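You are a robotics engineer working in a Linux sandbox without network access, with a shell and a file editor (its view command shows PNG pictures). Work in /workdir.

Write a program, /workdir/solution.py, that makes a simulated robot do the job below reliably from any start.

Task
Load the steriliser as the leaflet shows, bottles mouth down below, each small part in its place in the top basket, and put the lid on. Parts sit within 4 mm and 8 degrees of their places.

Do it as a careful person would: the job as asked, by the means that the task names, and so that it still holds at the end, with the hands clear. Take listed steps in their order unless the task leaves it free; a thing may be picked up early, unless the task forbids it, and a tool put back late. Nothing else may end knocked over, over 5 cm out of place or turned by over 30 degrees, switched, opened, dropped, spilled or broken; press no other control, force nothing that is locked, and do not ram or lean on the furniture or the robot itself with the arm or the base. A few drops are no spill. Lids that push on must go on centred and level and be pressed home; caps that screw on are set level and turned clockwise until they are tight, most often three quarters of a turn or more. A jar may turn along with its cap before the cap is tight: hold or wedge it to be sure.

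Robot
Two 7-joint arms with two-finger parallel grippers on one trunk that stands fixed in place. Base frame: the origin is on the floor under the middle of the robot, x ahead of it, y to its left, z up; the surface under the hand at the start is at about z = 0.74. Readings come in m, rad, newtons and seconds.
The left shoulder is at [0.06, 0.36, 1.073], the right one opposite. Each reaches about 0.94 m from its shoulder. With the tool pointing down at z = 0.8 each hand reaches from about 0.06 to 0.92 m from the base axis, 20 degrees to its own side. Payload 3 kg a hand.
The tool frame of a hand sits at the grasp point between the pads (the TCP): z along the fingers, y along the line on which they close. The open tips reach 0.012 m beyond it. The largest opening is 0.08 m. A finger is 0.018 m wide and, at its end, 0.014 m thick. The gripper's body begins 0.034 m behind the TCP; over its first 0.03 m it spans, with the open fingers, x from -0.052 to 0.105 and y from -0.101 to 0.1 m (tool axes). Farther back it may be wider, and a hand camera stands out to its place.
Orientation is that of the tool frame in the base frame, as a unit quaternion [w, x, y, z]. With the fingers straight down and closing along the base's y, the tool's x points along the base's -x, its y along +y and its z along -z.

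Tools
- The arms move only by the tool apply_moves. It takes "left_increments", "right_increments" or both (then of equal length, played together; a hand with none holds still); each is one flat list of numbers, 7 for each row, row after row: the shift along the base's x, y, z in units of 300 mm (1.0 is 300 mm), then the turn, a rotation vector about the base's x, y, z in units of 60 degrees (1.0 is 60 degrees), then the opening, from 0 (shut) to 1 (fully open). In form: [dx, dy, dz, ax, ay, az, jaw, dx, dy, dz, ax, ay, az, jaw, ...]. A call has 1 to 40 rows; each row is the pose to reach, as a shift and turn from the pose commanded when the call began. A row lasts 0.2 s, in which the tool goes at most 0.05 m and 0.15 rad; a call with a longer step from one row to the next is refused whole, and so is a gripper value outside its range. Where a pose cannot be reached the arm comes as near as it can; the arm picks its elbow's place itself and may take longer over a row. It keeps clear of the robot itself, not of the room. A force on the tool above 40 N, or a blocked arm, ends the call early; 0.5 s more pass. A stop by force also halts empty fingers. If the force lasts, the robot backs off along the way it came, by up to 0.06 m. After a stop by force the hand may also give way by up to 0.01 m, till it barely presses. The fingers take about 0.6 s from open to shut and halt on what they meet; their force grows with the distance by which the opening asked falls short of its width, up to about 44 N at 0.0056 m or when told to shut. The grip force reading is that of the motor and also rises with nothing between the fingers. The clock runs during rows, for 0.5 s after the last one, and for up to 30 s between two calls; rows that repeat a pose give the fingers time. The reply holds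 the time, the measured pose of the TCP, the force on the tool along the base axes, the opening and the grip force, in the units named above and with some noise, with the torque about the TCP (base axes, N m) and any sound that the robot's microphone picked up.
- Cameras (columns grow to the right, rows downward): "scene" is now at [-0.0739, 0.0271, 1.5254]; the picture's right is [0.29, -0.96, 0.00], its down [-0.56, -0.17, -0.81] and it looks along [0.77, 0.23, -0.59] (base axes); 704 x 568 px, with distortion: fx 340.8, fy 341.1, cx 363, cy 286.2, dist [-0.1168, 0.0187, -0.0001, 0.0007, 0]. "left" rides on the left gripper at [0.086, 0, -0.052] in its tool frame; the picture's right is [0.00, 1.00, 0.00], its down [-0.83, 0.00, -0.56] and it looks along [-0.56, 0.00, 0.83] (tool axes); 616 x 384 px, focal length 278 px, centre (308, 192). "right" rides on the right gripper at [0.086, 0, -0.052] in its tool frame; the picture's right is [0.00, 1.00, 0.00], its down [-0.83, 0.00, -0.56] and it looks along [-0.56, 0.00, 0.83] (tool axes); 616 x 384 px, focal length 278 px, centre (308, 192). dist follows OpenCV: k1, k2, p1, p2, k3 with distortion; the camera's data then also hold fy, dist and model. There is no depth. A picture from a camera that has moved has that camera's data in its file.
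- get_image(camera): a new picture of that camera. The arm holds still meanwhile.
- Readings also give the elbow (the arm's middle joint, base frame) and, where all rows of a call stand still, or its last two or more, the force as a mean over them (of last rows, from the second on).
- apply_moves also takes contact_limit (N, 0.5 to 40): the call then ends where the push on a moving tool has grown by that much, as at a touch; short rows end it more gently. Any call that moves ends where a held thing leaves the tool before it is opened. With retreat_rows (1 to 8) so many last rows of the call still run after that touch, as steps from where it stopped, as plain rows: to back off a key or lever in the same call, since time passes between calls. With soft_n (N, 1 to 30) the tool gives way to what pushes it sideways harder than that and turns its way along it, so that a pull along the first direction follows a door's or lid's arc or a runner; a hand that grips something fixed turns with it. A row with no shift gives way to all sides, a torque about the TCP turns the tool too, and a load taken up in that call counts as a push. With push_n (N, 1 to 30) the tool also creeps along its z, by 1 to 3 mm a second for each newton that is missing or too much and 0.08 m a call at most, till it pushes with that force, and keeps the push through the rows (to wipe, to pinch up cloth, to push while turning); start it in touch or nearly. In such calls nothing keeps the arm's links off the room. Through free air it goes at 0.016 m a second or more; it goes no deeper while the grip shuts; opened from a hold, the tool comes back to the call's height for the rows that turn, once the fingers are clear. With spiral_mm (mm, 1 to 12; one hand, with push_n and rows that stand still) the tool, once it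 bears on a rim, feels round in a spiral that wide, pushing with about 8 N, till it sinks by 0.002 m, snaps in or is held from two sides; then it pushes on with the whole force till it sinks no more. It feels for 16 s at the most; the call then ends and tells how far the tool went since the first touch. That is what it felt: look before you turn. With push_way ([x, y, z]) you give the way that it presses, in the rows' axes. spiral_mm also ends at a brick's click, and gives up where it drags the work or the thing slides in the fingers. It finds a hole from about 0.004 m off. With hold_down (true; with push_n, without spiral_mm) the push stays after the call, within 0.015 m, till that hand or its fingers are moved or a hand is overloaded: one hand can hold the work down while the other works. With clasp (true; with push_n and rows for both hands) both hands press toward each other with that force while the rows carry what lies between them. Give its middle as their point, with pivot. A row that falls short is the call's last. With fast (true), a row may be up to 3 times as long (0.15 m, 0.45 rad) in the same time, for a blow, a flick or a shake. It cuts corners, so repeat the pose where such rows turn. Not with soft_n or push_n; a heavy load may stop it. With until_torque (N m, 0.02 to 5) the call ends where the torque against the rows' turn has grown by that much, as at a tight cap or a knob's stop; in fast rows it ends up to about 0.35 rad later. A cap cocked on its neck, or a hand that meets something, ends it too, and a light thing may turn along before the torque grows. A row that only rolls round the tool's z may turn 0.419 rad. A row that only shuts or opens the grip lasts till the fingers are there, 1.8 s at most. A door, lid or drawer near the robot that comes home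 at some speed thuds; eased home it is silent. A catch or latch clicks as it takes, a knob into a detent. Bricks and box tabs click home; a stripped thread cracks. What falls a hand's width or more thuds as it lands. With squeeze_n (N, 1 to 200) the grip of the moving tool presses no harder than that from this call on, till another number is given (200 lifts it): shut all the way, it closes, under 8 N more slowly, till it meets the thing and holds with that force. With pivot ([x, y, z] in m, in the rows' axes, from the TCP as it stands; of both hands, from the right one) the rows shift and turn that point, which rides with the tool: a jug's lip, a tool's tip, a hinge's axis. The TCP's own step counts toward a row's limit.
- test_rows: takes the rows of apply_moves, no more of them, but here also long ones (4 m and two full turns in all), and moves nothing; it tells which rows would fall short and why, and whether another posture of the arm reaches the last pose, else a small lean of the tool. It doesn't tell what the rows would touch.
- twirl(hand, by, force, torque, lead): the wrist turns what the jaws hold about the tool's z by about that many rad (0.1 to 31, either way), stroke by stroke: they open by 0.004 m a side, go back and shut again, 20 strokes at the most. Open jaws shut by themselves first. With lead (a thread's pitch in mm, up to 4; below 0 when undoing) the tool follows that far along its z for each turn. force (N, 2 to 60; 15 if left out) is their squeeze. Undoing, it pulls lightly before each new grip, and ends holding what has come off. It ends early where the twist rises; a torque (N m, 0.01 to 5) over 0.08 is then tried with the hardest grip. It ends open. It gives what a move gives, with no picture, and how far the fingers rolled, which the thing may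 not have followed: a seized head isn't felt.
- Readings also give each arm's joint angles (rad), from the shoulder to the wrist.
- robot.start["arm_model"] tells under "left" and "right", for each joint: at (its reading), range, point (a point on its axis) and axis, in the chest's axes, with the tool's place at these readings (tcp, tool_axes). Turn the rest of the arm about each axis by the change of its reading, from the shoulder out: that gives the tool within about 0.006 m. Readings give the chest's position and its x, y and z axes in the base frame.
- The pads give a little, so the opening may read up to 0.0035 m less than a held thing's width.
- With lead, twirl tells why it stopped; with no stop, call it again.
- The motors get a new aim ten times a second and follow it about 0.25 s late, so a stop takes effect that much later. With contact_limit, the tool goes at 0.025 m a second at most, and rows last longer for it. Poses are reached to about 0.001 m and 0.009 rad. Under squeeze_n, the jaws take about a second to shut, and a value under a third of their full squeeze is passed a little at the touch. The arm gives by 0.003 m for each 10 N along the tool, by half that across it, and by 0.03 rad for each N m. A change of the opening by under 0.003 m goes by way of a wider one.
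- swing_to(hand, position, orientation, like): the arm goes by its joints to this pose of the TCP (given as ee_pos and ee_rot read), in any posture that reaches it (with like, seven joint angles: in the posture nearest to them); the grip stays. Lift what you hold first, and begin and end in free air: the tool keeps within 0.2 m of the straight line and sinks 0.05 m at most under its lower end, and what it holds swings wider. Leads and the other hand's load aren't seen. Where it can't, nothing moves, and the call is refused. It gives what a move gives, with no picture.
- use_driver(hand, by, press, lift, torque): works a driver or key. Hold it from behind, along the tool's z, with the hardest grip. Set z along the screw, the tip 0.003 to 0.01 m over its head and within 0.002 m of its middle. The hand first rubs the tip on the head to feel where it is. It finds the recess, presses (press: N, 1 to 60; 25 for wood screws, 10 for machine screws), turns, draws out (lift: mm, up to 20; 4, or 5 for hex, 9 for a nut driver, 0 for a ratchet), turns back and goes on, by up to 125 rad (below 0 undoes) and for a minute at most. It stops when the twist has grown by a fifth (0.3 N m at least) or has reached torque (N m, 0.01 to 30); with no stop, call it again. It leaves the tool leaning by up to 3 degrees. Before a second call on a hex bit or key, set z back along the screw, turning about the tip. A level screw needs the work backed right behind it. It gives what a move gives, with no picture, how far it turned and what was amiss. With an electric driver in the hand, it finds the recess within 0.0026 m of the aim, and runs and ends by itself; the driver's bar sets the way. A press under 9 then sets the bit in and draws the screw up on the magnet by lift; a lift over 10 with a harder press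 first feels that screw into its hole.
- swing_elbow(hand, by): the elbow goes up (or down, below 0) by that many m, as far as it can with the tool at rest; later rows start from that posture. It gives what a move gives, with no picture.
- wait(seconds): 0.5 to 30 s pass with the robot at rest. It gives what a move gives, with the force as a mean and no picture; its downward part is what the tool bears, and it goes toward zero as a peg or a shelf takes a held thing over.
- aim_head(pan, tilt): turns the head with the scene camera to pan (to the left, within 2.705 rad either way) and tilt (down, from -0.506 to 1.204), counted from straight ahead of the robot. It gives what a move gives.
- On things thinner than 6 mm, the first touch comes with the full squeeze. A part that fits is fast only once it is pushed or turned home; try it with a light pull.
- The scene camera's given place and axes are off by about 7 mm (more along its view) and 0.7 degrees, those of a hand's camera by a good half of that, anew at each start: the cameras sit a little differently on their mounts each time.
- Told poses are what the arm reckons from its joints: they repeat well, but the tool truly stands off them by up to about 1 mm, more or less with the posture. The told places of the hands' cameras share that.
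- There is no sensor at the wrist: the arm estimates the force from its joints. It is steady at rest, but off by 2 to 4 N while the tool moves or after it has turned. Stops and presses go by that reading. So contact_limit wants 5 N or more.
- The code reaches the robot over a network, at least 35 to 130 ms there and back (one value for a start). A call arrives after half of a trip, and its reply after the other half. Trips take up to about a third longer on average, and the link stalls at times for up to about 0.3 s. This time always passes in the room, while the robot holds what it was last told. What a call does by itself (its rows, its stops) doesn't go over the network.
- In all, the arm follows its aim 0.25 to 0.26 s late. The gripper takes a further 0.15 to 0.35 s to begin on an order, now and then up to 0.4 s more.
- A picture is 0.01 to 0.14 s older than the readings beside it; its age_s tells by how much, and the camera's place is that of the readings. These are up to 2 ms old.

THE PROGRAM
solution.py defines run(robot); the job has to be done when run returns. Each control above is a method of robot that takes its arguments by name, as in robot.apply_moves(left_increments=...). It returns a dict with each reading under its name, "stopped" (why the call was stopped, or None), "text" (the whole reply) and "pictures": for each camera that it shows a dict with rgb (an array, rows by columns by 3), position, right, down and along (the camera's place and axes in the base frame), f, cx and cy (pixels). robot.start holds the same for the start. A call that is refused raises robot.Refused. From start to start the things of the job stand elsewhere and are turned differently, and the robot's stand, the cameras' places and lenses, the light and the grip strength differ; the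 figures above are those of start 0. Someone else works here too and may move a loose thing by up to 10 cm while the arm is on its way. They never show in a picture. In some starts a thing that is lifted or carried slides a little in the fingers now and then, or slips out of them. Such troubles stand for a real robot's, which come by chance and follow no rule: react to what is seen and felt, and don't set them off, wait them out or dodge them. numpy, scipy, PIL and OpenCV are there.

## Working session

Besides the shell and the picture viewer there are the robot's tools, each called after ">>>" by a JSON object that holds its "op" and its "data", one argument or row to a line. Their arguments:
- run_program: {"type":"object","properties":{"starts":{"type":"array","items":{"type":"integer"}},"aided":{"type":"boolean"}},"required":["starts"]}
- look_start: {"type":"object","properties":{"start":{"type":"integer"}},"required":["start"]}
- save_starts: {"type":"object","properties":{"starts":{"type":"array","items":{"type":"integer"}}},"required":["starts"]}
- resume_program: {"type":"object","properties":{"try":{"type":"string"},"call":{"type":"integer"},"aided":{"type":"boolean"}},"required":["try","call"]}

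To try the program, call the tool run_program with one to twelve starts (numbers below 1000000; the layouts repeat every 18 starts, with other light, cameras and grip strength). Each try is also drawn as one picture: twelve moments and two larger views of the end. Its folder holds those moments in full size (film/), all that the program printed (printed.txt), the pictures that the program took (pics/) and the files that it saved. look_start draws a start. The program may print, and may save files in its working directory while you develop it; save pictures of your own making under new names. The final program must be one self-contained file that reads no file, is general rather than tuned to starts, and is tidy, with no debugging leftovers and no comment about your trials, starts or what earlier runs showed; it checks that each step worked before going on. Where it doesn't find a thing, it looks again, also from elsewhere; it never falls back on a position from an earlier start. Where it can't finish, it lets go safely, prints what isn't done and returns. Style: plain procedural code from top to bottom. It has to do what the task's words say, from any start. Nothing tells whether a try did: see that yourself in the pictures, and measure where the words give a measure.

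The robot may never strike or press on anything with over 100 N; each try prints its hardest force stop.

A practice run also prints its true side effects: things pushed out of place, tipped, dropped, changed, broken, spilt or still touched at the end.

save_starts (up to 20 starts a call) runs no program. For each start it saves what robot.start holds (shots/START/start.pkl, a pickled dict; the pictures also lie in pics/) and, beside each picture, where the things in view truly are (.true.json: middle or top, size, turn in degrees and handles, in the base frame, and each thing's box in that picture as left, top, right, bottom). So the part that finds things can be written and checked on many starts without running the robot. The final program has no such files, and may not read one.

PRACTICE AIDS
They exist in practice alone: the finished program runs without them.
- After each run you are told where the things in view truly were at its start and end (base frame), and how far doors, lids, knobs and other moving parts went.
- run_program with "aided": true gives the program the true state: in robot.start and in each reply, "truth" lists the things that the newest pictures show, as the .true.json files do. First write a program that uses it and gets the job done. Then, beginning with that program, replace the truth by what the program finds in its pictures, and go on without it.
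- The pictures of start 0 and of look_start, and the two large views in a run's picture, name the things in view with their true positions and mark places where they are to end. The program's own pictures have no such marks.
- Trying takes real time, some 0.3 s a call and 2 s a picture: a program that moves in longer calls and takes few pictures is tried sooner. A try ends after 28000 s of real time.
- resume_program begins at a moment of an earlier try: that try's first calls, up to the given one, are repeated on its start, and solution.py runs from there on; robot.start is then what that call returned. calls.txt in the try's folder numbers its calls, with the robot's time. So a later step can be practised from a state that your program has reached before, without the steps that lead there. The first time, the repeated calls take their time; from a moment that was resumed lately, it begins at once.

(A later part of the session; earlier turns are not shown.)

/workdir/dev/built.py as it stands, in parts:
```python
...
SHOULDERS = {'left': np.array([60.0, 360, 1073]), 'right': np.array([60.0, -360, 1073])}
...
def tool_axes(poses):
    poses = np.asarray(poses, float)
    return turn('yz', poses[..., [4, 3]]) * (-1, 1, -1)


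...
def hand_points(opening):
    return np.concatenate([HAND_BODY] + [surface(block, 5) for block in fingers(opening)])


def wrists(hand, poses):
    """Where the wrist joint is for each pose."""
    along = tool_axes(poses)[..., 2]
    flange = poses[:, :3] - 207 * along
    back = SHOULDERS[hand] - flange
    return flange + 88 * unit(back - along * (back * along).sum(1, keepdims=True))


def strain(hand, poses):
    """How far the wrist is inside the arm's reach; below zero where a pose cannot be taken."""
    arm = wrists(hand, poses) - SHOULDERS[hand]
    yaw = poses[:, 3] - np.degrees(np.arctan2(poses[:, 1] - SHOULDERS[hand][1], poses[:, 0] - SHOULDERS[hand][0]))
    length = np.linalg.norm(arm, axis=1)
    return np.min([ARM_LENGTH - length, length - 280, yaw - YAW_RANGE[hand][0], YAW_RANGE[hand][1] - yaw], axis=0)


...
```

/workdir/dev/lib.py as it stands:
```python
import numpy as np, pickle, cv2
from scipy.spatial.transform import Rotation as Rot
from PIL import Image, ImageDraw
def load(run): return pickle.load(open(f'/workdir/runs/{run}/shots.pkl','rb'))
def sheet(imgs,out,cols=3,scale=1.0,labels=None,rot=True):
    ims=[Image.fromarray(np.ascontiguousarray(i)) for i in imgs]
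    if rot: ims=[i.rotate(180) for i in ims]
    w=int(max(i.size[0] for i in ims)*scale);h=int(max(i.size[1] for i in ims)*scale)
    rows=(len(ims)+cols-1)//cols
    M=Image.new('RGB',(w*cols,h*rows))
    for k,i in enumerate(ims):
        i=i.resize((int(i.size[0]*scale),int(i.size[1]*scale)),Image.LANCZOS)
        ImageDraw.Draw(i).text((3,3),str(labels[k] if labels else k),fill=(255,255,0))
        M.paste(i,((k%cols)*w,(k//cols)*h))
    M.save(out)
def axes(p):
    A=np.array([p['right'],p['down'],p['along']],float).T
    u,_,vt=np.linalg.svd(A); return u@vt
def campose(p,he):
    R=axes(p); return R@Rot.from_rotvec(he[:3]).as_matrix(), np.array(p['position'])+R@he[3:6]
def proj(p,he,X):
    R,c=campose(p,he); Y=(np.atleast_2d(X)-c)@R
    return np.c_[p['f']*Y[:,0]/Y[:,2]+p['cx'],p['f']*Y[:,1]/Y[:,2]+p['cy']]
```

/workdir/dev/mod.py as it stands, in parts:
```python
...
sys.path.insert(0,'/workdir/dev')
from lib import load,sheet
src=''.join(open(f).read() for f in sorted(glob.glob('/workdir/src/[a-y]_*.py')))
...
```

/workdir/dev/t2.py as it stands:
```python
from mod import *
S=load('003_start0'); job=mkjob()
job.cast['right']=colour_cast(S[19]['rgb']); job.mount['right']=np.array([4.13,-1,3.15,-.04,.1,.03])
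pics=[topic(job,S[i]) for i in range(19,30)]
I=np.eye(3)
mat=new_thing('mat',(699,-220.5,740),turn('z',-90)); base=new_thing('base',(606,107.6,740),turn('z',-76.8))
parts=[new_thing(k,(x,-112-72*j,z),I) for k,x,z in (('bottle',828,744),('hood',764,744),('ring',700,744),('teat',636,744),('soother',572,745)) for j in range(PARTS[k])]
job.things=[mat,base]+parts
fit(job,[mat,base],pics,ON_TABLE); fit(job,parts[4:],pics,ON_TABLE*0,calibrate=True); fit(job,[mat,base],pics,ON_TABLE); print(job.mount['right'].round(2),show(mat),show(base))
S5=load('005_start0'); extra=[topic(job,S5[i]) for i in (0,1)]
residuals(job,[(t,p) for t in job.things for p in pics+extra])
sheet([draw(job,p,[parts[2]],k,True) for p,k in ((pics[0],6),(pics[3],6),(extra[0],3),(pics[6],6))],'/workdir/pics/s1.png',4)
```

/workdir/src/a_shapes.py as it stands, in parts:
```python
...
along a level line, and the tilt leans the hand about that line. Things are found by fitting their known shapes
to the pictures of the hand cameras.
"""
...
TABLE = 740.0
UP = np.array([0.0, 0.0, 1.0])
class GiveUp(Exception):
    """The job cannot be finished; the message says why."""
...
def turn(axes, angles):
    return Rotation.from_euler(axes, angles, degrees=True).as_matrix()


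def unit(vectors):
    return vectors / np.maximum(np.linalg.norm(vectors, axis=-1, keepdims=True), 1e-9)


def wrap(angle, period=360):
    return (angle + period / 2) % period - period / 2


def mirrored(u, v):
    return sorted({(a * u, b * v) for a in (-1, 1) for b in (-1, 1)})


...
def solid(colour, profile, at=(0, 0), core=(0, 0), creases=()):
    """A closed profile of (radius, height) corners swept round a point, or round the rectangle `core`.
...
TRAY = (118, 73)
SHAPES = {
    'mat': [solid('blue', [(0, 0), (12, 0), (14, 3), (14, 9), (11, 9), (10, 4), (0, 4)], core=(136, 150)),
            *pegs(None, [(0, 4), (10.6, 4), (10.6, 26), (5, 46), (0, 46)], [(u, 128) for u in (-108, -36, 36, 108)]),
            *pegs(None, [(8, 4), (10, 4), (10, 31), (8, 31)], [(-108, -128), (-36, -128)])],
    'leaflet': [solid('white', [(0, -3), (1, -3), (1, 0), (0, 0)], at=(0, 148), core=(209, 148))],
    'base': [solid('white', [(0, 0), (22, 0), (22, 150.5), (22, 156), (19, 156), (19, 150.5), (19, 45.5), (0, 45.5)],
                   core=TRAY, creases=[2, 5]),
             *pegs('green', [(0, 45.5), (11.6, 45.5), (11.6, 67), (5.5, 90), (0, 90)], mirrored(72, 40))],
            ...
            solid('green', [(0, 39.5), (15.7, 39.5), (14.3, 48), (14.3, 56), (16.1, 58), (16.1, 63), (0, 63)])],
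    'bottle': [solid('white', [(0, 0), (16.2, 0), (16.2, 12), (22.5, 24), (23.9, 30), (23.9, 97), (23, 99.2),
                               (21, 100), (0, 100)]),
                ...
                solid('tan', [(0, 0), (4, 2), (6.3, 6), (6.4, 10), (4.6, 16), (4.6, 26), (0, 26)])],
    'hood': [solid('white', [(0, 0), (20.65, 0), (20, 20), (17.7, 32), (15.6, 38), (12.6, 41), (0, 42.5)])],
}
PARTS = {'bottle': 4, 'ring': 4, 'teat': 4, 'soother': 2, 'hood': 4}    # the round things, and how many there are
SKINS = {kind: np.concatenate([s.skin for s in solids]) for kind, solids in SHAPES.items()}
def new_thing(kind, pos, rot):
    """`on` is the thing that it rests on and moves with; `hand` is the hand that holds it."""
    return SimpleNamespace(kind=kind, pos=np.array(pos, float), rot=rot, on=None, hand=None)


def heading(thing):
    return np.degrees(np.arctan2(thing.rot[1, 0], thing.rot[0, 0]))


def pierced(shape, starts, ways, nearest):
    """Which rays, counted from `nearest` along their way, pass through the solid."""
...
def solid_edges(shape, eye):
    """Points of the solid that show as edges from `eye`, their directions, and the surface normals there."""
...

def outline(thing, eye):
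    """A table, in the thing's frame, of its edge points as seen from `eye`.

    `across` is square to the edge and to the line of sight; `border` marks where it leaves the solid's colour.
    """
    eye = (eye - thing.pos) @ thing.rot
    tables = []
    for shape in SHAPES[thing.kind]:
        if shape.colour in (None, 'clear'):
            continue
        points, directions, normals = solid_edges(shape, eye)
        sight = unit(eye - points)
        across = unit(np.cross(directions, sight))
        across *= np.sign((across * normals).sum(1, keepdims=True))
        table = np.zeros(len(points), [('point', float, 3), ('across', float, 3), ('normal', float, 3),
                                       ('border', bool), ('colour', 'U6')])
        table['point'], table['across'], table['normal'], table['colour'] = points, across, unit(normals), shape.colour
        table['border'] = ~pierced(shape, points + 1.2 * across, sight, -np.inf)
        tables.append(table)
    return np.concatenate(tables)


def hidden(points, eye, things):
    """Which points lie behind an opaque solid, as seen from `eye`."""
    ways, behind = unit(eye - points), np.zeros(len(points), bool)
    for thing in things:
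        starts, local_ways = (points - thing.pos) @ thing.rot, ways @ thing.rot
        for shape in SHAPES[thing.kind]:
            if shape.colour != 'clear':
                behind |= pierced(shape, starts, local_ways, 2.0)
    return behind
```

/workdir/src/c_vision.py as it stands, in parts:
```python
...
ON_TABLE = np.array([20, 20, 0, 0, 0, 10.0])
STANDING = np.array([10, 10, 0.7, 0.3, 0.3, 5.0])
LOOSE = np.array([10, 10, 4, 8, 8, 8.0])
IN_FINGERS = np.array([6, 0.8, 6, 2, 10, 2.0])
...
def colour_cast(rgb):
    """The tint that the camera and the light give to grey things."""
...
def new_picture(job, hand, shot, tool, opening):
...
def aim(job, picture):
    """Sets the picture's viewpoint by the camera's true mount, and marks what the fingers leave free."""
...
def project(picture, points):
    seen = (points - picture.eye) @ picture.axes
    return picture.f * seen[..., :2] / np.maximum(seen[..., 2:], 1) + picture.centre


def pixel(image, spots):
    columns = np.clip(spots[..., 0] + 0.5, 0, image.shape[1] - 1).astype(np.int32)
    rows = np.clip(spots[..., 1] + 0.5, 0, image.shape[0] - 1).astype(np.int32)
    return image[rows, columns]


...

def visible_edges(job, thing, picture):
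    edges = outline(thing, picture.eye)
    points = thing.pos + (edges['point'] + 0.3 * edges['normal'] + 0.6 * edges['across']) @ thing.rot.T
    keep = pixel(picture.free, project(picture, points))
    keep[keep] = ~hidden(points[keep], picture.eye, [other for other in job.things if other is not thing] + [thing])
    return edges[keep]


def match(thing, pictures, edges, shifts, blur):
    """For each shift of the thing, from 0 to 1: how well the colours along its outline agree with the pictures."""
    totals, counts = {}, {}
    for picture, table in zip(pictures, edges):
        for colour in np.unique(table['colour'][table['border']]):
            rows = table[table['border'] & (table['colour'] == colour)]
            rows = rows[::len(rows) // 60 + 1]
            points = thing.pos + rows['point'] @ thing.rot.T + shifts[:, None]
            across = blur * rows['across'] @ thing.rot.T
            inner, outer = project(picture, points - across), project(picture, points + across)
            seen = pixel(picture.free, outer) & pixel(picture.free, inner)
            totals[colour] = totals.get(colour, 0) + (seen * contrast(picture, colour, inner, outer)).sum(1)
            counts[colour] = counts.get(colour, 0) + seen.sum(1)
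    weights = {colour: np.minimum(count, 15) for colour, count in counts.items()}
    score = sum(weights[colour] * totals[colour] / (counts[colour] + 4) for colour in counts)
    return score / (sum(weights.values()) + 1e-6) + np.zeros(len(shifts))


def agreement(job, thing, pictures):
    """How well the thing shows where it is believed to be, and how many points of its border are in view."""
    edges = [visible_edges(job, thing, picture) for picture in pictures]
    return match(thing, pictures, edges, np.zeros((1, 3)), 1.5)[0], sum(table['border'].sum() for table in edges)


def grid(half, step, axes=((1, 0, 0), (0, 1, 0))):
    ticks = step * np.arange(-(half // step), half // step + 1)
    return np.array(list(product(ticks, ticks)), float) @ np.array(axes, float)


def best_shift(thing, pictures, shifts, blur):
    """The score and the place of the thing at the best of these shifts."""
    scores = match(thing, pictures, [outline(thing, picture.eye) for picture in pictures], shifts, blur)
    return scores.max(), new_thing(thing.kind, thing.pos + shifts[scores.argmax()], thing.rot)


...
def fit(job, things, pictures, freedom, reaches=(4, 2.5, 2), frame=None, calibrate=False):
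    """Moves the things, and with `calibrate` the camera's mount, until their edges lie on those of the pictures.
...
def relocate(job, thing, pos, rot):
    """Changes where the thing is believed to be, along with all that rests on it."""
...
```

View /workdir/pics/s1.png

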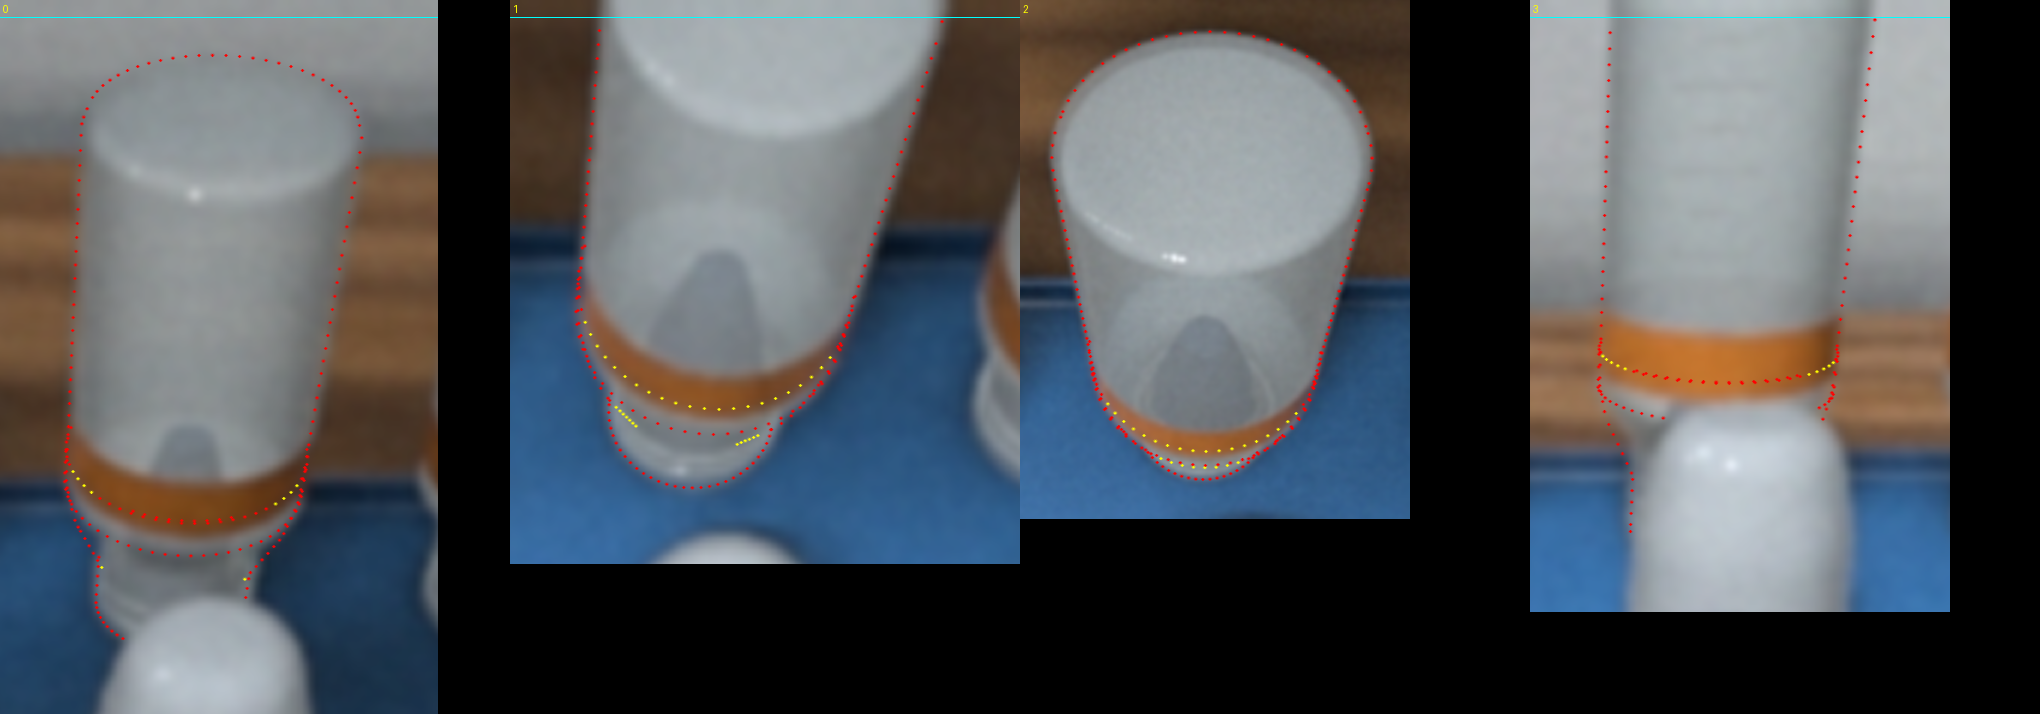

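```bash
cd /workdir/src; python3 - <<'EOF'
s=open('a_shapes.py').read()
a=s.index("    'bottle': [solid"); b=s.index("    'hood': [solid")
s=s[:a]+"""    'bottle': [solid('white', [(0, 0), (16.4, 0), (17, 15), (22.5, 27), (24, 33), (24, 97), (22.8, 99.2), (20.5, 100),
                               (0, 100)]),
               solid('orange', [(0, 34), (24.1, 34), (24.1, 46), (0, 46)], creases=[2])],
    'ring': [solid('orange', [(17, 0), (20.9, 0), (21, 11.2), (18.6, 12), (18.6, 19.2), (17.8, 20.2), (11.6, 20.2),
                              (11.6, 16.5), (17, 16.5)], creases=[6])],
    'teat': [solid('tan', [(0, 0), (14.8, 0), (15.8, 1.2), (15.6, 2.8), (11.6, 2.8), (11.4, 13.7), (8.1, 19), (5.4, 23),
                           (5.1, 28), (5.7, 33), (4.2, 36.8), (0, 38.2)])],
    'soother': [solid('pink', [(0, 26), (17, 26), (17.7, 27), (17.7, 29), (17, 30), (7.6, 30), (7.6, 41), (6.4, 42),
                               (0, 42)]),
                solid('tan', [(0, 0), (4, 2), (6.3, 6), (6.4, 10), (4.6, 16), (4.6, 26), (0, 26)])],
"""+s[b:]
s=s.replace("""[(0, 0), (22, 0), (22, 150.5), (22, 156), (19, 156), (19, 150.5), (19, 45.5), (0, 45.5)],
                   core=TRAY, creases=[2, 5]),""","""[(0, 0), (20.5, 0), (22, 2), (22, 150.5), (22, 156), (19, 156), (19, 150.5), (19, 45.5),
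                             (0, 45.5)], core=TRAY, creases=[3, 6]),""")
s=s.replace("(14, 9), (11, 9), (10, 4), (0, 4)], core=(136, 150))","(13.5, 9.5), (11, 9.5), (10, 4), (0, 4)], core=(135.5, 150))")
a=s.index("def outline(thing, eye):"); b=s.index("def hidden(")
hid=s[b:]
s=s[:a]+hid+'''
def outline(thing, eye, others=()):
    """A table, in the thing's frame, of those of its edge points that can be seen from `eye` past the others.

    `across` is square to the edge and to the line of sight; `border` marks where it leaves the solid's colour.
    """
    local_eye = (eye - thing.pos) @ thing.rot
    tables = []
    for shape in SHAPES[thing.kind]:
        if shape.colour in (None, 'clear'):
            continue
        points, directions, normals = solid_edges(shape, local_eye)
        sight = unit(local_eye - points)
        across = unit(np.cross(directions, sight))
        across *= np.sign((across * normals).sum(1, keepdims=True))
        table = np.zeros(len(points), [('point', float, 3), ('across', float, 3), ('normal', float, 3),
                                       ('border', bool), ('colour', 'U6')])
        table['point'], table['across'], table['normal'], table['colour'] = points, across, unit(normals), shape.colour
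        table['border'] = ~pierced(shape, points + 1.2 * across, sight, -np.inf)
        tables.append(table)
    table = np.concatenate(tables)
    lifted = table['point'] + 0.3 * table['normal'] + 0.6 * table['across']
    return table[~hidden(thing.pos + lifted @ thing.rot.T, eye, [thing, *others])]

'''
open('a_shapes.py','w').write(s)
s=open('c_vision.py').read()
a=s.index("def visible_edges("); b=s.index("def match(")
s=s[:a]+'''def visible_edges(job, thing, picture):
    edges = outline(thing, picture.eye, [other for other in job.things if other is not thing])
    return edges[pixel(picture.free, project(picture, thing.pos + edges['point'] @ thing.rot.T))]


'''+s[b:]
open('c_vision.py','w').write(s)
EOF
cat > d_motion.py <<'EOF'

# ---------------------------------------------------------------------------------------------------- clearance

MAP_CORNER, MAP_SIZE, CELL = np.array([100.0, -900.0]), (520, 900), 2.0
WALL_X = 1035
SILL_X, SILL_Z = 800, 1085    # the window sill overhangs the table behind the steriliser and to its left


def height_map(job, margin, without=()):
    """The height of whatever stands within `margin` of each cell of the table."""
    heights = np.full(MAP_SIZE, TABLE, np.float32)
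    for thing in job.things:
        if thing.hand is None and all(thing is not other for other in without):
            points = thing.pos + SKINS[thing.kind] @ thing.rot.T
            np.maximum.at(heights, cells(points), points[:, 2].astype(np.float32))
    width = 2 * round(margin / CELL) + 1
    return cv2.dilate(heights, cv2.getStructuringElement(cv2.MORPH_ELLIPSE, (width, width)))


def cells(points):
    return tuple(np.clip((points[..., i] - MAP_CORNER[i]) / CELL, 0, MAP_SIZE[i] - 1).astype(np.int32) for i in (0, 1))


def in_room(hand, poses, points):
    """Where these points of the tool, and the underside of the wrist joint, are at each pose."""
    placed = poses[:, None, :3] + points @ tool_axes(poses).transpose(0, 2, 1)
    return np.concatenate([placed, wrists(hand, poses)[:, None] + grid(40, 20) - 62 * UP], axis=1)


def gaps(hand, poses, points, heights):
    """How far the tool could sink from each pose before it touched something."""
    placed = in_room(hand, poses, points)
    return (placed[..., 2] - heights[cells(placed)]).min(1)


def attainable(job, hand, poses):
    """Which poses the arm can take without meeting the wall or the window sill."""
    placed = in_room(hand, poses, HAND_BODY[::3])
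    x, y, z = placed.transpose(2, 0, 1)
    blocked = (x > WALL_X) | (x > SILL_X) & (z > SILL_Z) & (y > job.sill_end)
    return (strain(hand, poses) >= 0) & ~blocked.any(1)


def load_points(job, hand):
    """Points of the thing in this hand, in the tool's frame."""
    if job.held[hand] is None:
        return np.zeros((0, 3))
    thing, pos, rot = job.held[hand]
    skin = SKINS[thing.kind]
    return pos + skin[np.unique(np.round(skin / 7), axis=0, return_index=True)[1]] @ rot.T


def subdivide(corners, length, angle):
    """Poses along the straight legs between the corners, at most `length` and `angle` apart."""
    legs = [corners[:1]]
    for a, b in zip(corners, corners[1:]):
        count = int(max(np.linalg.norm(b[:3] - a[:3]) / length, np.linalg.norm(b[3:5] - a[3:5]) / angle)) + 1
        legs.append(np.linspace(a, b, count + 1)[1:])
    return np.concatenate(legs)


def taut(heights):
    """The indices at which a string drawn over these heights rests on them."""
    rests = []
    for i, z in enumerate(heights):
        while len(rests) > 1 and ((heights[rests[-1]] - heights[rests[-2]]) * (i - rests[-2])
                                  <= (z - heights[rests[-2]]) * (rests[-1] - rests[-2])):
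            rests.pop()
        rests.append(i)
    return rests


def route(job, hand, goal, opening):
    """Poses that lead up, over whatever is in the way, and down to the goal; None if there is no such way."""
    start = job.pose[hand]
    points = np.concatenate([hand_points(opening), hand_points(job.width[hand]), load_points(job, hand)])
    for margin in (14, 4):
        heights = height_map(job, margin)
        for x in (np.inf, 720, 600, 480):
            corners = np.array([start, start, goal, goal])
            corners[1:3, 0] = np.minimum(corners[1:3, 0], x)
            path = subdivide(corners, 8, 3)
            needed = path[:, 2] - gaps(hand, path, points, heights) + 4 + margin
            needed[[0, -1]] = np.maximum(needed[[0, -1]], (start[2], goal[2]))
            rests = taut(needed)
            path[:, 2] = np.interp(np.arange(len(path)), rests, needed[rests])
            if attainable(job, hand, path[1:]).all():
                return np.concatenate([path, [goal]])
    return None


# ------------------------------------------------------------------------------------------------------- moving

def take_readings(job, reply):
    for hand in SHOULDERS:
        axes = Rotation.from_quat(np.roll(reply[hand + '_ee_rot'], -1)).as_matrix()
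        job.tool[hand] = pos, axes = 1000 * np.array(reply[hand + '_ee_pos']), axes
        job.width[hand] = 1000 * reply[hand + '_grip_width']
        if job.held[hand] is not None:
            thing, offset, rot = job.held[hand]
            relocate(job, thing, pos + axes @ offset, axes @ rot)


def adopt_reading(job, hand):
    """Takes the measured pose for the commanded one, as the robot does after a stop."""
    job.commanded[hand] = pos, axes = job.tool[hand]
    yaw = np.degrees(np.arctan2(-axes[0, 1], axes[1, 1]))
    yaw = job.pose[hand][3] + wrap(yaw - job.pose[hand][3])
    job.pose[hand] = np.r_[pos, yaw, np.degrees(np.arctan2(axes[2, 0], -axes[2, 2]))]


def thinned(path):
    """As few of the poses as keep to the path's corners and to the longest step of a row."""
    keep = [0]
    for i in range(2, len(path)):
        step, chord = path[i] - path[keep[-1]], np.linspace(path[keep[-1]], path[i], i - keep[-1] + 1)
        bend = np.linalg.norm(np.cross(path[keep[-1]:i, :3] - chord[0, :3], unit(step[:3])), axis=1).max()
        if np.linalg.norm(step[:3]) > 44 or np.linalg.norm(step[3:5]) > 7.5 or bend > 2:
            keep.append(i - 1)
    return path[keep + [-1]]


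def move(job, hand, poses, opening=None, **options):
    """Runs the hand through the poses and sets its opening from the second on. Tells whether it got to the end."""
    poses = np.array(poses, float)
    first = subdivide(np.array([job.pose[hand], poses[0]]), 35, 6)[1:]
    rest = thinned(subdivide(poses, 15, 3))[1:] if len(poses) > 1 else poses[:0]
    path = np.concatenate([first, poses[:1], rest, poses[-1:]])
    jaws = np.full(len(path), job.jaw[hand])
    if opening is not None:
        jaws[len(first):] = np.clip(opening, 0, WIDEST)
    while len(path):
        count = min(40, 1 + int((np.cumsum(np.linalg.norm(np.diff(path[:, 3:], axis=0), axis=1)) < 160).sum()))
        part, axes = path[:count], tool_axes(path[:count])
        pos, rot = job.commanded[hand]
        rows = np.c_[(part[:, :3] - pos) / 300, Rotation.from_matrix(axes @ rot.T).as_rotvec(degrees=True) / 60,
                     jaws[:count] / WIDEST]
        reply = job.robot.apply_moves(**{hand + '_increments': rows.ravel().tolist()}, **options)
        take_readings(job, reply)
        job.jaw[hand] = jaws[count - 1]
        if reply['stopped'] or np.linalg.norm(job.tool[hand][0] - part[-1, :3]) > 6:
            job.pose[hand] = part[np.linalg.norm(part[:, :3] - job.tool[hand][0], axis=1).argmin()]
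            adopt_reading(job, hand)
            return False
        job.pose[hand], job.commanded[hand] = part[-1], (part[-1, :3], axes[-1])
        path, jaws = path[count:], jaws[count:]
    return True


def set_jaws(job, hand, opening, **options):
    job.jaw[hand] = float(np.clip(opening, 0, WIDEST))
    rows = [0, 0, 0, 0, 0, 0, job.jaw[hand] / WIDEST] * 2
    reply = job.robot.apply_moves(**{hand + '_increments': rows}, **options)
    take_readings(job, reply)
    if reply['stopped']:
        adopt_reading(job, hand)


def travel(job, hand, goal, opening=None):
    path = route(job, hand, np.array(goal, float), job.width[hand] if opening is None else opening)
    return path is not None and move(job, hand, path, opening)


def raised(pose, height):
    return pose + (0, 0, height, 0, 0)


def photograph(job, hand):
    shot = job.robot.get_image(camera=hand)['pictures'][hand]
    return aim(job, new_picture(job, hand, shot, job.tool[hand], job.width[hand]))


def view(job, hand, target, yaw, distance=320, slant=22):
    """A picture of the target with the empty hand turned to about this yaw; None if the hand cannot get there."""
    options = np.array(list(product((0, -20, 20, -45, 45), (0, 12, -12, 24), (0, 50, -50))), float)
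    options = options[np.argsort(abs(options) @ (1, 1.5, 0.3), kind='stable')] + (yaw, slant, distance)
    poses = np.c_[np.zeros((len(options), 3)), options[:, 0], 28 - options[:, 1]]
    sight = tool_axes(poses) @ (-np.sin(np.radians(28 + 12)), 0, np.cos(np.radians(28 + 12)))
    poses[:, :3] = target - options[:, 2:] * sight - tool_axes(poses) @ (86, 0, -52)
    free = attainable(job, hand, poses) & (gaps(hand, poses, hand_points(WIDEST), height_map(job, 30)) > 30)
    for pose in poses[free][:3]:
        if travel(job, hand, pose, WIDEST):
            return photograph(job, hand)
    return None

EOF
cat > e_job.py <<'EOF'

# ------------------------------------------------------------------------------------------------------- survey

REST = {'left': np.array([480.0, 450, 1070, 0, 12]), 'right': np.array([500.0, -200, 1070, 0, 12])}


def known(job, kind):
    return [thing for thing in job.things if thing.kind == kind]


def views(job, hand, plan):
    """The pictures of those (target, yaw) pairs that the hand can get to."""
    pictures = [view(job, hand, np.array(target, float), yaw) for target, yaw in plan]
    return [picture for picture in pictures if picture is not None]


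def find_large(job, kind, pictures, centre, half=300):
    """Looks for the mat, the base, the basket or the lid flat on the table."""
    starts = [new_thing(kind, (*centre, TABLE) + shift, turn('z', yaw))
              for shift in grid(half - 100, 200) for yaw in range(-180, 0, 6)]
    score, thing = max((best_shift(start, pictures, grid(104, 8), 5) for start in starts), key=lambda found: found[0])
    print(kind, 'search %.2f' % score, thing.pos.round(), round(heading(thing)))
    return thing if score > 0.35 else None


def find_leaflet(job, pictures):
    base = known(job, 'base')[0]
    starts = [new_thing('leaflet', (850, base.pos[1], TABLE + 3), turn('xz', (61, yaw))) for yaw in range(-105, -74, 3)]
    found = [(match(start, pictures, [visible_edges(job, start, p) for p in pictures], grid(120, 6), 5), start)
             for start in starts]
    scores, thing = max(found, key=lambda pair: pair[0].max())
    thing.pos += grid(120, 6)[scores.argmax()]
    print('leaflet %.2f' % scores.max(), thing.pos.round(), round(heading(thing)))
    return thing


def find_parts(job, kind, pictures, starts, shifts, count):
    """Adds up to `count` parts that show in the pictures near the starting poses."""
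    found = sorted((best_shift(start, pictures, shifts, 2.5) for start in starts), key=lambda pair: -pair[0])
    parts = []
    for score, part in found[:6 * count]:
        if len(parts) == count or score < 0.25:
            break
        if all(np.linalg.norm(part.pos - other.pos) > 28 for other in job.things if other.kind in PARTS):
            fit(job, [part], pictures, STANDING)
            good = agreement(job, part, pictures)
            print(kind, '%.2f %.2f %d' % (score, *good), part.pos.round(1))
            if good[0] > 0.45:
                parts.append(part)
                job.things.append(part)
    return parts


def survey(job):
    """Finds all things, and from the same pictures how each camera sits on its hand."""
    pictures = {}
    for hand in ('left', 'right'):
        move(job, hand, [raised(job.pose[hand], max(0, 1050 - job.pose[hand][2])), REST[hand]], WIDEST)
        pictures[hand] = [photograph(job, hand)]
    for kind, hand, centre in (('mat', 'right', (680, -280)), ('base', 'right', (680, 0)),
                               ('basket', 'left', (680, 400)), ('lid', 'left', (760, 400))):
        thing = find_large(job, kind, pictures[hand], centre)
        if thing is None:
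            raise GiveUp(f'the {kind} was not found')
        job.things.append(thing)
    mat, base, basket, lid = job.things
    job.sill_end = mat.pos[1] + 200

    pictures['left'] += views(job, 'left', [(basket.pos, 50), (basket.pos, -170), (base.pos + 80 * UP, -70),
                                            ((lid.pos + basket.pos) / 2, -10)])
    travel(job, 'left', REST['left'])
    pictures['right'] += views(job, 'right', [(base.pos + 80 * UP, 30), (mat.pos, -60), (mat.pos, 70), (mat.pos, 180)])
    for hand, things in (('left', [basket, base]), ('right', [mat, base])):
        fit(job, things, pictures[hand], ON_TABLE, (12, 8, 5), calibrate=True)
        fit(job, things, pictures[hand], ON_TABLE, calibrate=True)
        print(hand, job.mount[hand].round(2), base.pos.round(1), round(heading(base), 2))
    fit(job, [lid], pictures['left'], ON_TABLE, (10, 6, 4, 2))
    job.things.append(find_leaflet(job, pictures['left'] + pictures['right']))

    parts = []
    for kind in ('ring', 'teat', 'soother', 'bottle', 'hood'):
        starts = [new_thing(kind, mat.pos + shift + 4 * UP, mat.rot) for shift in grid(150, 50)]
        parts += find_parts(job, kind, pictures['right'], starts, grid(25, 2.5), PARTS[kind])
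    fit(job, parts + [base], pictures['right'], ON_TABLE, calibrate=True)
    print(job.mount['right'].round(2), base.pos.round(1), round(heading(base), 2))


# ------------------------------------------------------------------------------------------------ picking, placing

# For each kind: what it goes on, and where its foot belongs in that thing's frame.
SEATS = {
    'bottle': ('base', [(u, v, 45.5) for u, v in mirrored(72, 40)]),
    'basket': ('base', [(0, 0, 149)]),
    'ring': ('basket', [(u, v, 3.6) for u, v in mirrored(52, 0) + mirrored(0, 56)]),
    'teat': ('basket', [(u, v, 3.6) for u, v in mirrored(52, 56)]),
    'soother': ('basket', [(u, v, 1.4) for u, v in mirrored(104, 0)]),
    'hood': ('basket', [(u, v, 3.6) for u, v in mirrored(104, 56)]),
    'lid': ('basket', [(0, 0, 24)]),
}

# width: between the pads. play: room on each side before they shut. squeeze: newtons.
# tips: heights on the thing that the fingertips may come down to, the surest first. drop: how far it may be let fall.
GRIPS = {kind: SimpleNamespace(width=width, play=play, squeeze=squeeze, tips=tips, drop=drop)
         for kind, width, play, squeeze, tips, drop in (
             ('bottle', 48, 5, 25, (78, 85), 0), ('basket', 19, 9, 25, (34,), 0), ('ring', 42, 4, 20, (4, 7), 0),
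             ('teat', 23, 4, 15, (4.5, 7), 0), ('soother', 15.5, 5, 20, (31,), 0), ('hood', 39, 4, 20, (19, 23, 26), 3),
             ('lid', 34, 8, 40, (42,), 0))}
TURNED_TO_FIT = ('basket', 'soother', 'lid')
YAWS, TILTS = np.arange(-240.0, 241, 10), np.arange(-40.0, 46, 5)


def top(thing):
    return thing.pos[2] + (SKINS[thing.kind][::5] @ thing.rot[2]).max()


def lean(thing):
    return np.degrees(np.arccos(np.clip(thing.rot[2, 2], -1, 1)))


def seats(job, kind):
    """The places for this kind, as (the thing that has them, the spot in its frame)."""
    owner = known(job, SEATS[kind][0])[0]
    return [(owner, np.array(spot, float)) for spot in SEATS[kind][1]]


def seat_pos(seat):
    return seat[0].pos + seat[0].rot @ seat[1]


def seated(thing, seat):
    middle = SKINS[thing.kind][:, 2].max() / 2
    offset = thing.pos + middle * thing.rot[:, 2] - seat_pos(seat) - middle * UP
    large = thing.kind not in PARTS
    return (thing.hand is None and np.linalg.norm(offset) < 3.3 and lean(thing) < (1.2 if large else 6)
            and not (large and abs(wrap(heading(thing) - heading(seat[0]), 180)) > 2))


def grip_height(tip, tilt):
    """The height on the thing that comes between the pads, with the fingertips' lowest corner at `tip`."""
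    return tip + 5.5 * np.cos(np.radians(tilt)) + 9 * abs(np.sin(np.radians(tilt)))


def grasp_poses(foot, tip, yaws, tilts):
    """Poses of a hand that holds an upright thing standing at `foot`."""
    poses = np.c_[np.zeros((len(yaws), 3)), yaws, tilts]
    poses[:, :3] = foot + grip_height(tip, tilts)[:, None] * UP - 6 * tool_axes(poses)[..., 2]
    return poses


def pose_costs(job, hand, poses, rise, opening, maps):
    """What each pose costs in nearness to other things and to the arm's limits; infinite if it cannot be used."""
    costs = np.full(len(poses), np.inf)
    usable = np.flatnonzero(strain(hand, poses) >= 0)
    for height in (0, rise):
        usable = usable[attainable(job, hand, raised(poses[usable], height))] if len(usable) else usable
    points = hand_points(opening)
    for heights, cost, gap in zip(maps, (30, 10, 0), (0.5, 1.5, 2.5)):
        if len(usable):
            usable = usable[gaps(hand, poses[usable], points, heights) > gap]
            costs[usable] = cost
    return costs + np.clip(25 - strain(hand, poses), 0, 25) + 0.5 * abs(poses[:, 4]) + 0.2 * np.maximum(-poses[:, 4], 0)


def clearance_maps(job, thing):
    return [height_map(job, margin, [thing]) for margin in (2, 4, 8)]


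def rise_over(thing, tip):
    """How far above its grasp the hand waits, with the fingertips clear of the thing."""
    return top(thing) - thing.pos[2] - tip + 16


def rise_at(seat):
    """How far above its seat a thing waits, clear of the whole of what it goes into."""
    return top(seat[0]) + 12 - seat_pos(seat)[2]


def plan_transfer(job, hand, things, seat):
    """The cheapest way to take one of the things to the seat."""
    grip, plans = GRIPS[things[0].kind], []
    opening = grip.width + 2 * grip.play
    yaws, tilts = (axis.ravel() for axis in np.meshgrid(YAWS, TILTS))
    shape = (len(TILTS), len(YAWS))
    seat_maps = clearance_maps(job, None)
    thing_maps = [clearance_maps(job, thing) for thing in things]
    for rank, tip in enumerate(grip.tips):
        put_costs = None
        for thing, maps in zip(things, thing_maps):
            picks = grasp_poses(thing.pos, tip, yaws, tilts)
            pick_costs = pose_costs(job, hand, picks, rise_over(thing, tip), opening, maps).reshape(shape)
            offset = wrap(heading(seat[0]) - heading(thing), 180) if thing.kind in TURNED_TO_FIT else 0
            if put_costs is None or offset:
                puts = grasp_poses(seat_pos(seat) + grip.drop * UP, tip, yaws + offset, tilts)
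                put_costs = pose_costs(job, hand, puts, rise_at(seat), opening, seat_maps).reshape(shape)
            change = abs(YAWS[:, None] - YAWS)
            turning = 0.1 * change + 0.05 * abs(YAWS[:, None] - job.pose[hand][3])
            if thing.kind in TURNED_TO_FIT:
                turning[change % 180 != 0] = np.inf
            total = pick_costs[:, :, None] + put_costs[:, None] + turning + 15 * rank
            t, a, b = np.unravel_index(total.argmin(), total.shape)
            plans.append(SimpleNamespace(cost=total.min(), thing=thing, tip=tip, yaw=YAWS[a], tilt=TILTS[t],
                                         put_yaw=YAWS[b] + offset))
    best = min(plans, key=lambda plan: plan.cost)
    return best if np.isfinite(best.cost) else None


def track(job, thing, pictures, half=12, freedom=STANDING):
    """Refits a thing near where it is believed to be. Tells whether it shows there."""
    before = thing.pos, thing.rot
    edges = [visible_edges(job, thing, picture) for picture in pictures]
    shifts = grid(half, 2)
    scores = match(thing, pictures, edges, shifts, 2) - 0.004 * np.linalg.norm(shifts, axis=1)
    relocate(job, thing, thing.pos + shifts[scores.argmax()], thing.rot)
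    fit(job, [thing], pictures, freedom, (6, 4, 2.5, 2))
    score, count = agreement(job, thing, pictures)
    print('   track', thing.kind, '%.2f %d' % (score, count), (thing.pos - before[0]).round(1), 'lean %.1f' % lean(thing),
          'turn %.1f' % (heading(thing) - np.degrees(np.arctan2(before[1][1, 0], before[1][0, 0]))))
    if score < 0.35:
        relocate(job, thing, *before)
    return score >= 0.35


def take_hold(job, hand, thing):
    pos, axes = job.tool[hand]
    job.held[hand], thing.hand, thing.on = (thing, (thing.pos - pos) @ axes, axes.T @ thing.rot), hand, None


def pick(job, hand, plan):
    thing, grip = plan.thing, GRIPS[plan.thing.kind]
    rise = rise_over(thing, plan.tip)

    def grasp():
        return grasp_poses(thing.pos, plan.tip, np.array([plan.yaw]), np.array([plan.tilt]))[0]

    if not travel(job, hand, raised(grasp(), rise), grip.width + 2 * grip.play):
        raise GiveUp(f'no way to the {thing.kind}')
    if not track(job, thing, [photograph(job, hand)]):
        raise GiveUp(f'the {thing.kind} is gone')
    if not move(job, hand, [raised(grasp(), rise), grasp()], contact_limit=8):
        print('   touched', job.pose[hand][2] - grasp()[2])
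    set_jaws(job, hand, 0, squeeze_n=grip.squeeze)
    print('   width', job.width[hand])
    if abs(job.width[hand] - grip.width) > 5:
        raise GiveUp(f'missed the {thing.kind}')
    pos, axes = job.tool[hand]
    relocate(job, thing, thing.pos + axes[:, 1] * ((pos - thing.pos) @ axes[:, 1]), thing.rot)
    take_hold(job, hand, thing)


def put_pose(job, hand, seat, yaw):
    """The pose, at about this yaw, in which the hand holds its thing upright on the seat."""
    thing, offset, rot = job.held[hand]
    pose = np.r_[0, 0, 0, yaw, np.degrees(np.arctan2(rot[0, 2], -rot[2, 2]))]
    if thing.kind in TURNED_TO_FIT:
        long_side = tool_axes(pose) @ rot[:, 0]
        pose[3] += wrap(heading(seat[0]) - np.degrees(np.arctan2(long_side[1], long_side[0])), 180)
    pose[:3] = seat_pos(seat) - tool_axes(pose) @ offset
    return pose


def put(job, hand, seat, yaw):
    thing, grip, rise = job.held[hand][0], GRIPS[job.held[hand][0].kind], rise_at(seat)
    if not travel(job, hand, raised(put_pose(job, hand, seat, yaw), rise)):
        raise GiveUp(f'no way to the place of the {thing.kind}')
    picture = photograph(job, hand)
    before = job.held[hand][1:]
    fit(job, [thing], [picture], IN_FINGERS, (10, 6, 4, 2.5, 2), frame=job.tool[hand])
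    take_hold(job, hand, thing)
    print('   in hand %.2f %d' % agreement(job, thing, [picture]), (job.held[hand][1] - before[0]).round(1),
          Rotation.from_matrix(job.held[hand][2] @ before[1].T).as_rotvec(degrees=True).round(1))
    if thing.kind not in PARTS:
        picture = view(job, 'right', seat_pos(seat), 75, 400, 50)
    track(job, seat[0], [picture], freedom=ON_TABLE)
    pose = put_pose(job, hand, seat, yaw)
    done = move(job, hand, [raised(pose, rise), raised(pose, grip.drop or -3)], contact_limit=6 if thing.kind in PARTS else 10)
    print('   down', done, (job.tool[hand][0] - pose[:3]).round(1))
    set_jaws(job, hand, grip.width + 2 * grip.play + 10 * (thing.kind not in PARTS))
    job.held[hand], thing.hand, thing.on = None, None, seat[0]
    relocate(job, thing, np.r_[thing.pos[:2], seat_pos(seat)[2]], thing.rot)
    move(job, hand, [raised(job.pose[hand], 50)])
    track(job, thing, [photograph(job, hand)], 6, LOOSE)
    print('   off', (thing.pos - seat_pos(seat)).round(1), seated(thing, seat))
    relocate(job, thing, seat_pos(seat), thing.rot)


def load(job, kind, hand):
    things = known(job, kind)
    for seat in sorted(seats(job, kind), key=lambda seat: -np.linalg.norm(seat_pos(seat) - SHOULDERS[hand])):
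        plan = plan_transfer(job, hand, things, seat)
        if plan is None:
            raise GiveUp(f'no grasp for a {kind}')
        print(kind, plan.thing.pos.round(), seat[1], 'cost %.0f tip %g yaw %g>%.0f tilt %g' % (plan.cost, plan.tip, plan.yaw, plan.put_yaw, plan.tilt))
        things = [thing for thing in things if thing is not plan.thing]
        pick(job, hand, plan)
        put(job, hand, seat, plan.put_yaw)


def begin(robot):
    job = SimpleNamespace(robot=robot, things=[], sill_end=-np.inf, tool={}, width={}, commanded={},
                          held=dict.fromkeys(SHOULDERS), jaw=dict.fromkeys(SHOULDERS, WIDEST),
                          pose={hand: np.zeros(5) for hand in SHOULDERS},
                          mount={hand: np.zeros(6) for hand in SHOULDERS},
                          cast={hand: colour_cast(robot.start['pictures'][hand]['rgb']) for hand in SHOULDERS})
    take_readings(job, robot.start)
    for hand in SHOULDERS:
        adopt_reading(job, hand)
    return job


def run(robot):
    job = begin(robot)
    try:
        survey(job)
        for kind in SEATS:
            hand, other = ('right', 'left') if kind in PARTS else ('left', 'right')
            if kind in ('basket', 'ring', 'lid'):
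                travel(job, other, REST[other])
            load(job, kind, hand)
        for hand in SHOULDERS:
            travel(job, hand, REST[hand])
    except GiveUp as reason:
        print('Not done:', reason)
EOF
cat > z_dev.py <<'EOF'


_run = run
def run(robot):
    import pickle, traceback, time
    log = []
    class Rec:
        start = robot.start
        Refused = robot.Refused
        def __getattr__(self, name):
            def call(**kw):
                r = getattr(robot, name)(**kw)
                slim = dict(r)
                if r.get('pictures'):
                    slim['pictures'] = {c: {**p, 'rgb': cv2.imencode('.png', p['rgb'])[1]} for c, p in r['pictures'].items()}
                log.append((name, kw, slim))
                extra = [l for l in r.get('text', '').split('\n') if not l.startswith(('stops so far', 'left_', 'right_', 'chest', 'head', 'time_s', 'left joints', 'right joints'))] if name == 'apply_moves' else []
                extra = [l for l in extra if 'changed by as much as was asked' not in l]
                if extra: print('  #%d' % len(log), r.get('time_s'), ' | '.join(extra)[:260])
                return r
            return call
    try:
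        _run(Rec())
    except Exception:
        print(traceback.format_exc()[-900:])
    pickle.dump((robot.start, log), open('log.pkl', 'wb'))
    print('calls', len(log), 'time', [r['time_s'] for n, k, r in log if 'time_s' in r][-1:], 'cpu %.0f' % time.process_time())
EOF
cat > /workdir/build.sh <<'EOF'
#!/bin/bash
cd /workdir/src
if [ "$1" = final ]; then cat [a-y]_*.py > ../solution.py; else cat [a-z]_*.py > ../solution.py; fi
python3 -c "import ast;ast.parse(open('/workdir/solution.py').read())" && wc -l ../solution.py
EOF
chmod +x /workdir/build.sh; /workdir/build.sh; cd /workdir/dev; python3 t2.py | grep -E "^bottle|^\["
```

```text
1000 ../solution.pyTraceback (most recent call last):
  File "/workdir/dev/t2.py", line 2, in <module>
    S=load('003_start0'); job=mkjob()
TypeError: load() missing 2 required positional arguments: 'kind' and 'hand'
```

```bash
cd /workdir/dev; sed -i 's/from lib import load,sheet/from lib import sheet, load as loadrun/' mod.py; sed -i 's/load(/loadrun(/g' t1.py t2.py; python3 t2.py | grep -E "^bottle|^\[" | cut -c1-90; cat > fake.py <<'EOF'
from mod import *
import json
class Fake:
    def __init__(s,st):
        s.start=st; s.p={h:np.array(st[h+'_ee_pos']) for h in SHOULDERS}; s.R={h:Rotation.from_quat(st[h+'_ee_rot'],scalar_first=True) for h in SHOULDERS}; s.w={h:.08 for h in SHOULDERS}; s.rows=0; s.calls=0; s.grip=0.04
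    def apply_moves(s,**kw):
        for h in SHOULDERS:
            if h+'_increments' in kw:
                r=np.array(kw[h+'_increments']).reshape(-1,7); assert len(r)<=40; s.rows+=len(r); s.calls+=1
                P=np.r_[np.zeros((1,3)),r[:,:3]*.3]; Q=Rotation.from_rotvec(np.r_[np.zeros((1,3)),r[:,3:6]*np.pi/3])
                assert np.linalg.norm(np.diff(P,axis=0),axis=1).max()<.05 and (Q[1:]*Q[:-1].inv()).magnitude().max()<.15
                s.p[h]=s.p[h]+P[-1]; s.R[h]=Q[-1]*s.R[h]; s.w[h]=r[-1,6]*.08 or s.grip
        out={'stopped':None,'text':''}
        for h in SHOULDERS: out.update({h+'_ee_pos':s.p[h],h+'_ee_rot':s.R[h].as_quat(scalar_first=True),h+'_grip_width':s.w[h]})
        return out
def world0():
    I=turn('z',-90)
    T=[new_thing('mat',(699,-221,740),I),new_thing('base',(606,107.6,740),turn('z',-76.8)),new_thing('basket',(616,489.5,740),turn('z',-86)),new_thing('lid',(903.5,545.5,740),turn('z',-100)),new_thing('leaflet',(812,156,743),turn('xz',(61,-90)))]
    return T+[new_thing(k,(x,-112-72*j,z),I) for k,x,z in (('bottle',828,744),('hood',764,744),('ring',700,744),('teat',636,744),('soother',572,745)) for j in range(PARTS[k])]
def dry(things,start=0):
    rb=Fake(pickle.load(open(f'/workdir/shots/{start}/start.pkl','rb')))
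    def survey(job):
        job.things=things; job.sill_end=things[0].pos[1]+200
        for h in SHOULDERS: move(job,h,[REST[h]],80)
    built.survey=survey; built.photograph=lambda *a:None; built.track=lambda *a,**k:True; built.fit=lambda *a,**k:None; built.agreement=lambda *a:(1,100)
    pk=built.pick
    def pick(job,hand,plan): rb.grip=GRIPS[plan.thing.kind].width/1000; return pk(job,hand,plan)
    built.pick=pick; t0=time.time(); built.run(rb); built.pick=pk; print('rows',rb.rows,'calls',rb.calls,'cpu %.0f'%(time.time()-t0))
if __name__=='__main__': dry(world0())
EOF
python3 fake.py | grep -v "^   "
```

```text
[ 3.77 -0.62  3.08  0.01  0.18  0.  ] mat [ 698.6 -221.   740. ] yaw -90.02 tilt 0.0 base 
bottle orange down 34.0 24 n 1049 found 1.00 med 0.02 mad 0.17 az -0.65
bottle orange down 46.0 24 n 551 found 1.00 med 0.25 mad 0.18 az -0.52
bottle orange lat 34.0 24 n 178 found 0.99 med 0.16 mad 0.30 az -0.13
bottle orange lat 46.0 24 n 279 found 0.99 med 0.14 mad 0.28 az -0.02
bottle orange side 36 0 n 166 found 0.95 med -0.03 mad 0.37 az 0.00
bottle orange side 44 0 n 245 found 0.99 med -0.06 mad 0.31 az 0.00
bottle orange up 46.0 24 n 538 found 1.00 med -0.47 mad 0.18 az 0.80
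bottle white down 0.0 16 n 737 found 1.00 med 0.05 mad 0.30 az -0.54
bottle white down 27.0 22 n 35 found 0.97 med 0.35 mad 0.37 az -0.36
bottle white lat 0.0 16 n 169 found 1.00 med 0.10 mad 0.16 az -0.15
bottle white lat 33.0 24 n 71 found 1.00 med 0.31 mad 0.29 az -0.13
bottle white lat 97.0 24 n 35 found 0.97 med -0.17 mad 0.29 az 0.08
bottle white side 4 0 n 292 found 1.00 med 0.38 mad 0.24 az -0.04
bottle white side 12 0 n 156 found 1.00 med 0.05 mad 0.30 az -0.04
bottle white side 20 0 n 322 found 0.99 med -0.21 mad 0.77 az -0.42
bottle white side 28 0 n 456 found 0.99 med 0.32 mad 0.41 az -0.33
bottle white side 36 0 n 440 found 0.98 med -0.02 mad 0.49 az -0.08
bottle white side 44 0 n 241 found 0.98 med 0.02 mad 0.29 az 0.00
bottle white side 52 0 n 235 found 0.97 med 0.07 mad 0.23 az 0.00
bottle white side 60 0 n 309 found 0.95 med 0.03 mad 0.21 az 0.00
bottle white side 68 0 n 224 found 0.99 med 0.03 mad 0.23 az 0.00
bottle white side 76 0 n 218 found 0.98 med -0.03 mad 0.29 az 0.00
bottle white side 84 0 n 212 found 0.99 med -0.05 mad 0.28 az 0.00
bottle white side 92 0 n 240 found 0.98 med -0.07 mad 0.30 az 0.00
bottle white side 100 0 n 148 found 0.89 med -0.16 mad 0.34 az 0.40
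bottle white up 97.0 24 n 39 found 0.92 med 0.07 mad 0.24 az 0.41
bottle white up 99.2 23 n 523 found 0.71 med -0.17 mad 0.25 az 0.80
bottle white up 100.0 20 n 95 found 0.98 med -0.29 mad 0.19 az 0.98
bottle [ 828. -328.  744.] [-72.   40.   45.5] cost 9 tip 78 yaw 30>30 tilt -5
bottle [ 828. -256.  744.] [72.  40.  45.5] cost 5 tip 78 yaw 40>40 tilt 0
bottle [ 828. -184.  744.] [-72.  -40.   45.5] cost 8 tip 78 yaw 30>30 tilt -5
bottle [ 828. -112.  744.] [ 72.  -40.   45.5] cost 17 tip 78 yaw 20>20 tilt -10
basket [616. 490. 740.] [  0.   0. 149.] cost 0 tip 34 yaw 0>9 tilt 0
ring [ 700. -184.  744.] [ 0.  56.   3.6] cost 9 tip 4 yaw 40>40 tilt -5
ring [ 700. -256.  744.] [-52.    0.    3.6] cost 2 tip 4 yaw 50>70 tilt 0
ring [ 700. -328.  744.] [52.   0.   3.6] cost 12 tip 4 yaw 60>70 tilt 0
ring [ 700. -112.  744.] [  0.  -56.    3.6] cost 26 tip 4 yaw 130>160 tilt 0
teat [ 636. -184.  744.] [-52.   56.    3.6] cost 27 tip 4.5 yaw 60>60 tilt -5
teat [ 636. -256.  744.] [52.  56.   3.6] cost 14 tip 4.5 yaw 140>140 tilt 0
teat [ 636. -328.  744.] [-52.  -56.    3.6] cost 10 tip 4.5 yaw 140>140 tilt 0
teat [ 636. -112.  744.] [ 52.  -56.    3.6] cost 14 tip 4.5 yaw 80>70 tilt 0
soother [ 572. -184.  745.] [-104.     0.     1.4] cost 4 tip 31 yaw 70>83 tilt 0
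soother [ 572. -112.  745.] [104.    0.    1.4] cost 0 tip 31 yaw 90>103 tilt 0
hood [ 764. -112.  744.] [-104.    56.     3.6] cost 48 tip 23 yaw 60>60 tilt -15
hood [ 764. -184.  744.] [104.   56.    3.6] cost 30 tip 26 yaw 60>60 tilt 0
hood [ 764. -256.  744.] [-104.   -56.     3.6] cost 30 tip 26 yaw 60>60 tilt 0
hood [ 764. -328.  744.] [104.  -56.    3.6] cost 30 tip 26 yaw 60>60 tilt 0
lid [904. 546. 740.] [ 0.  0. 24.] cost 48 tip 42 yaw -160>-137 tilt 35
rows 1131 calls 150 cpu 14
```

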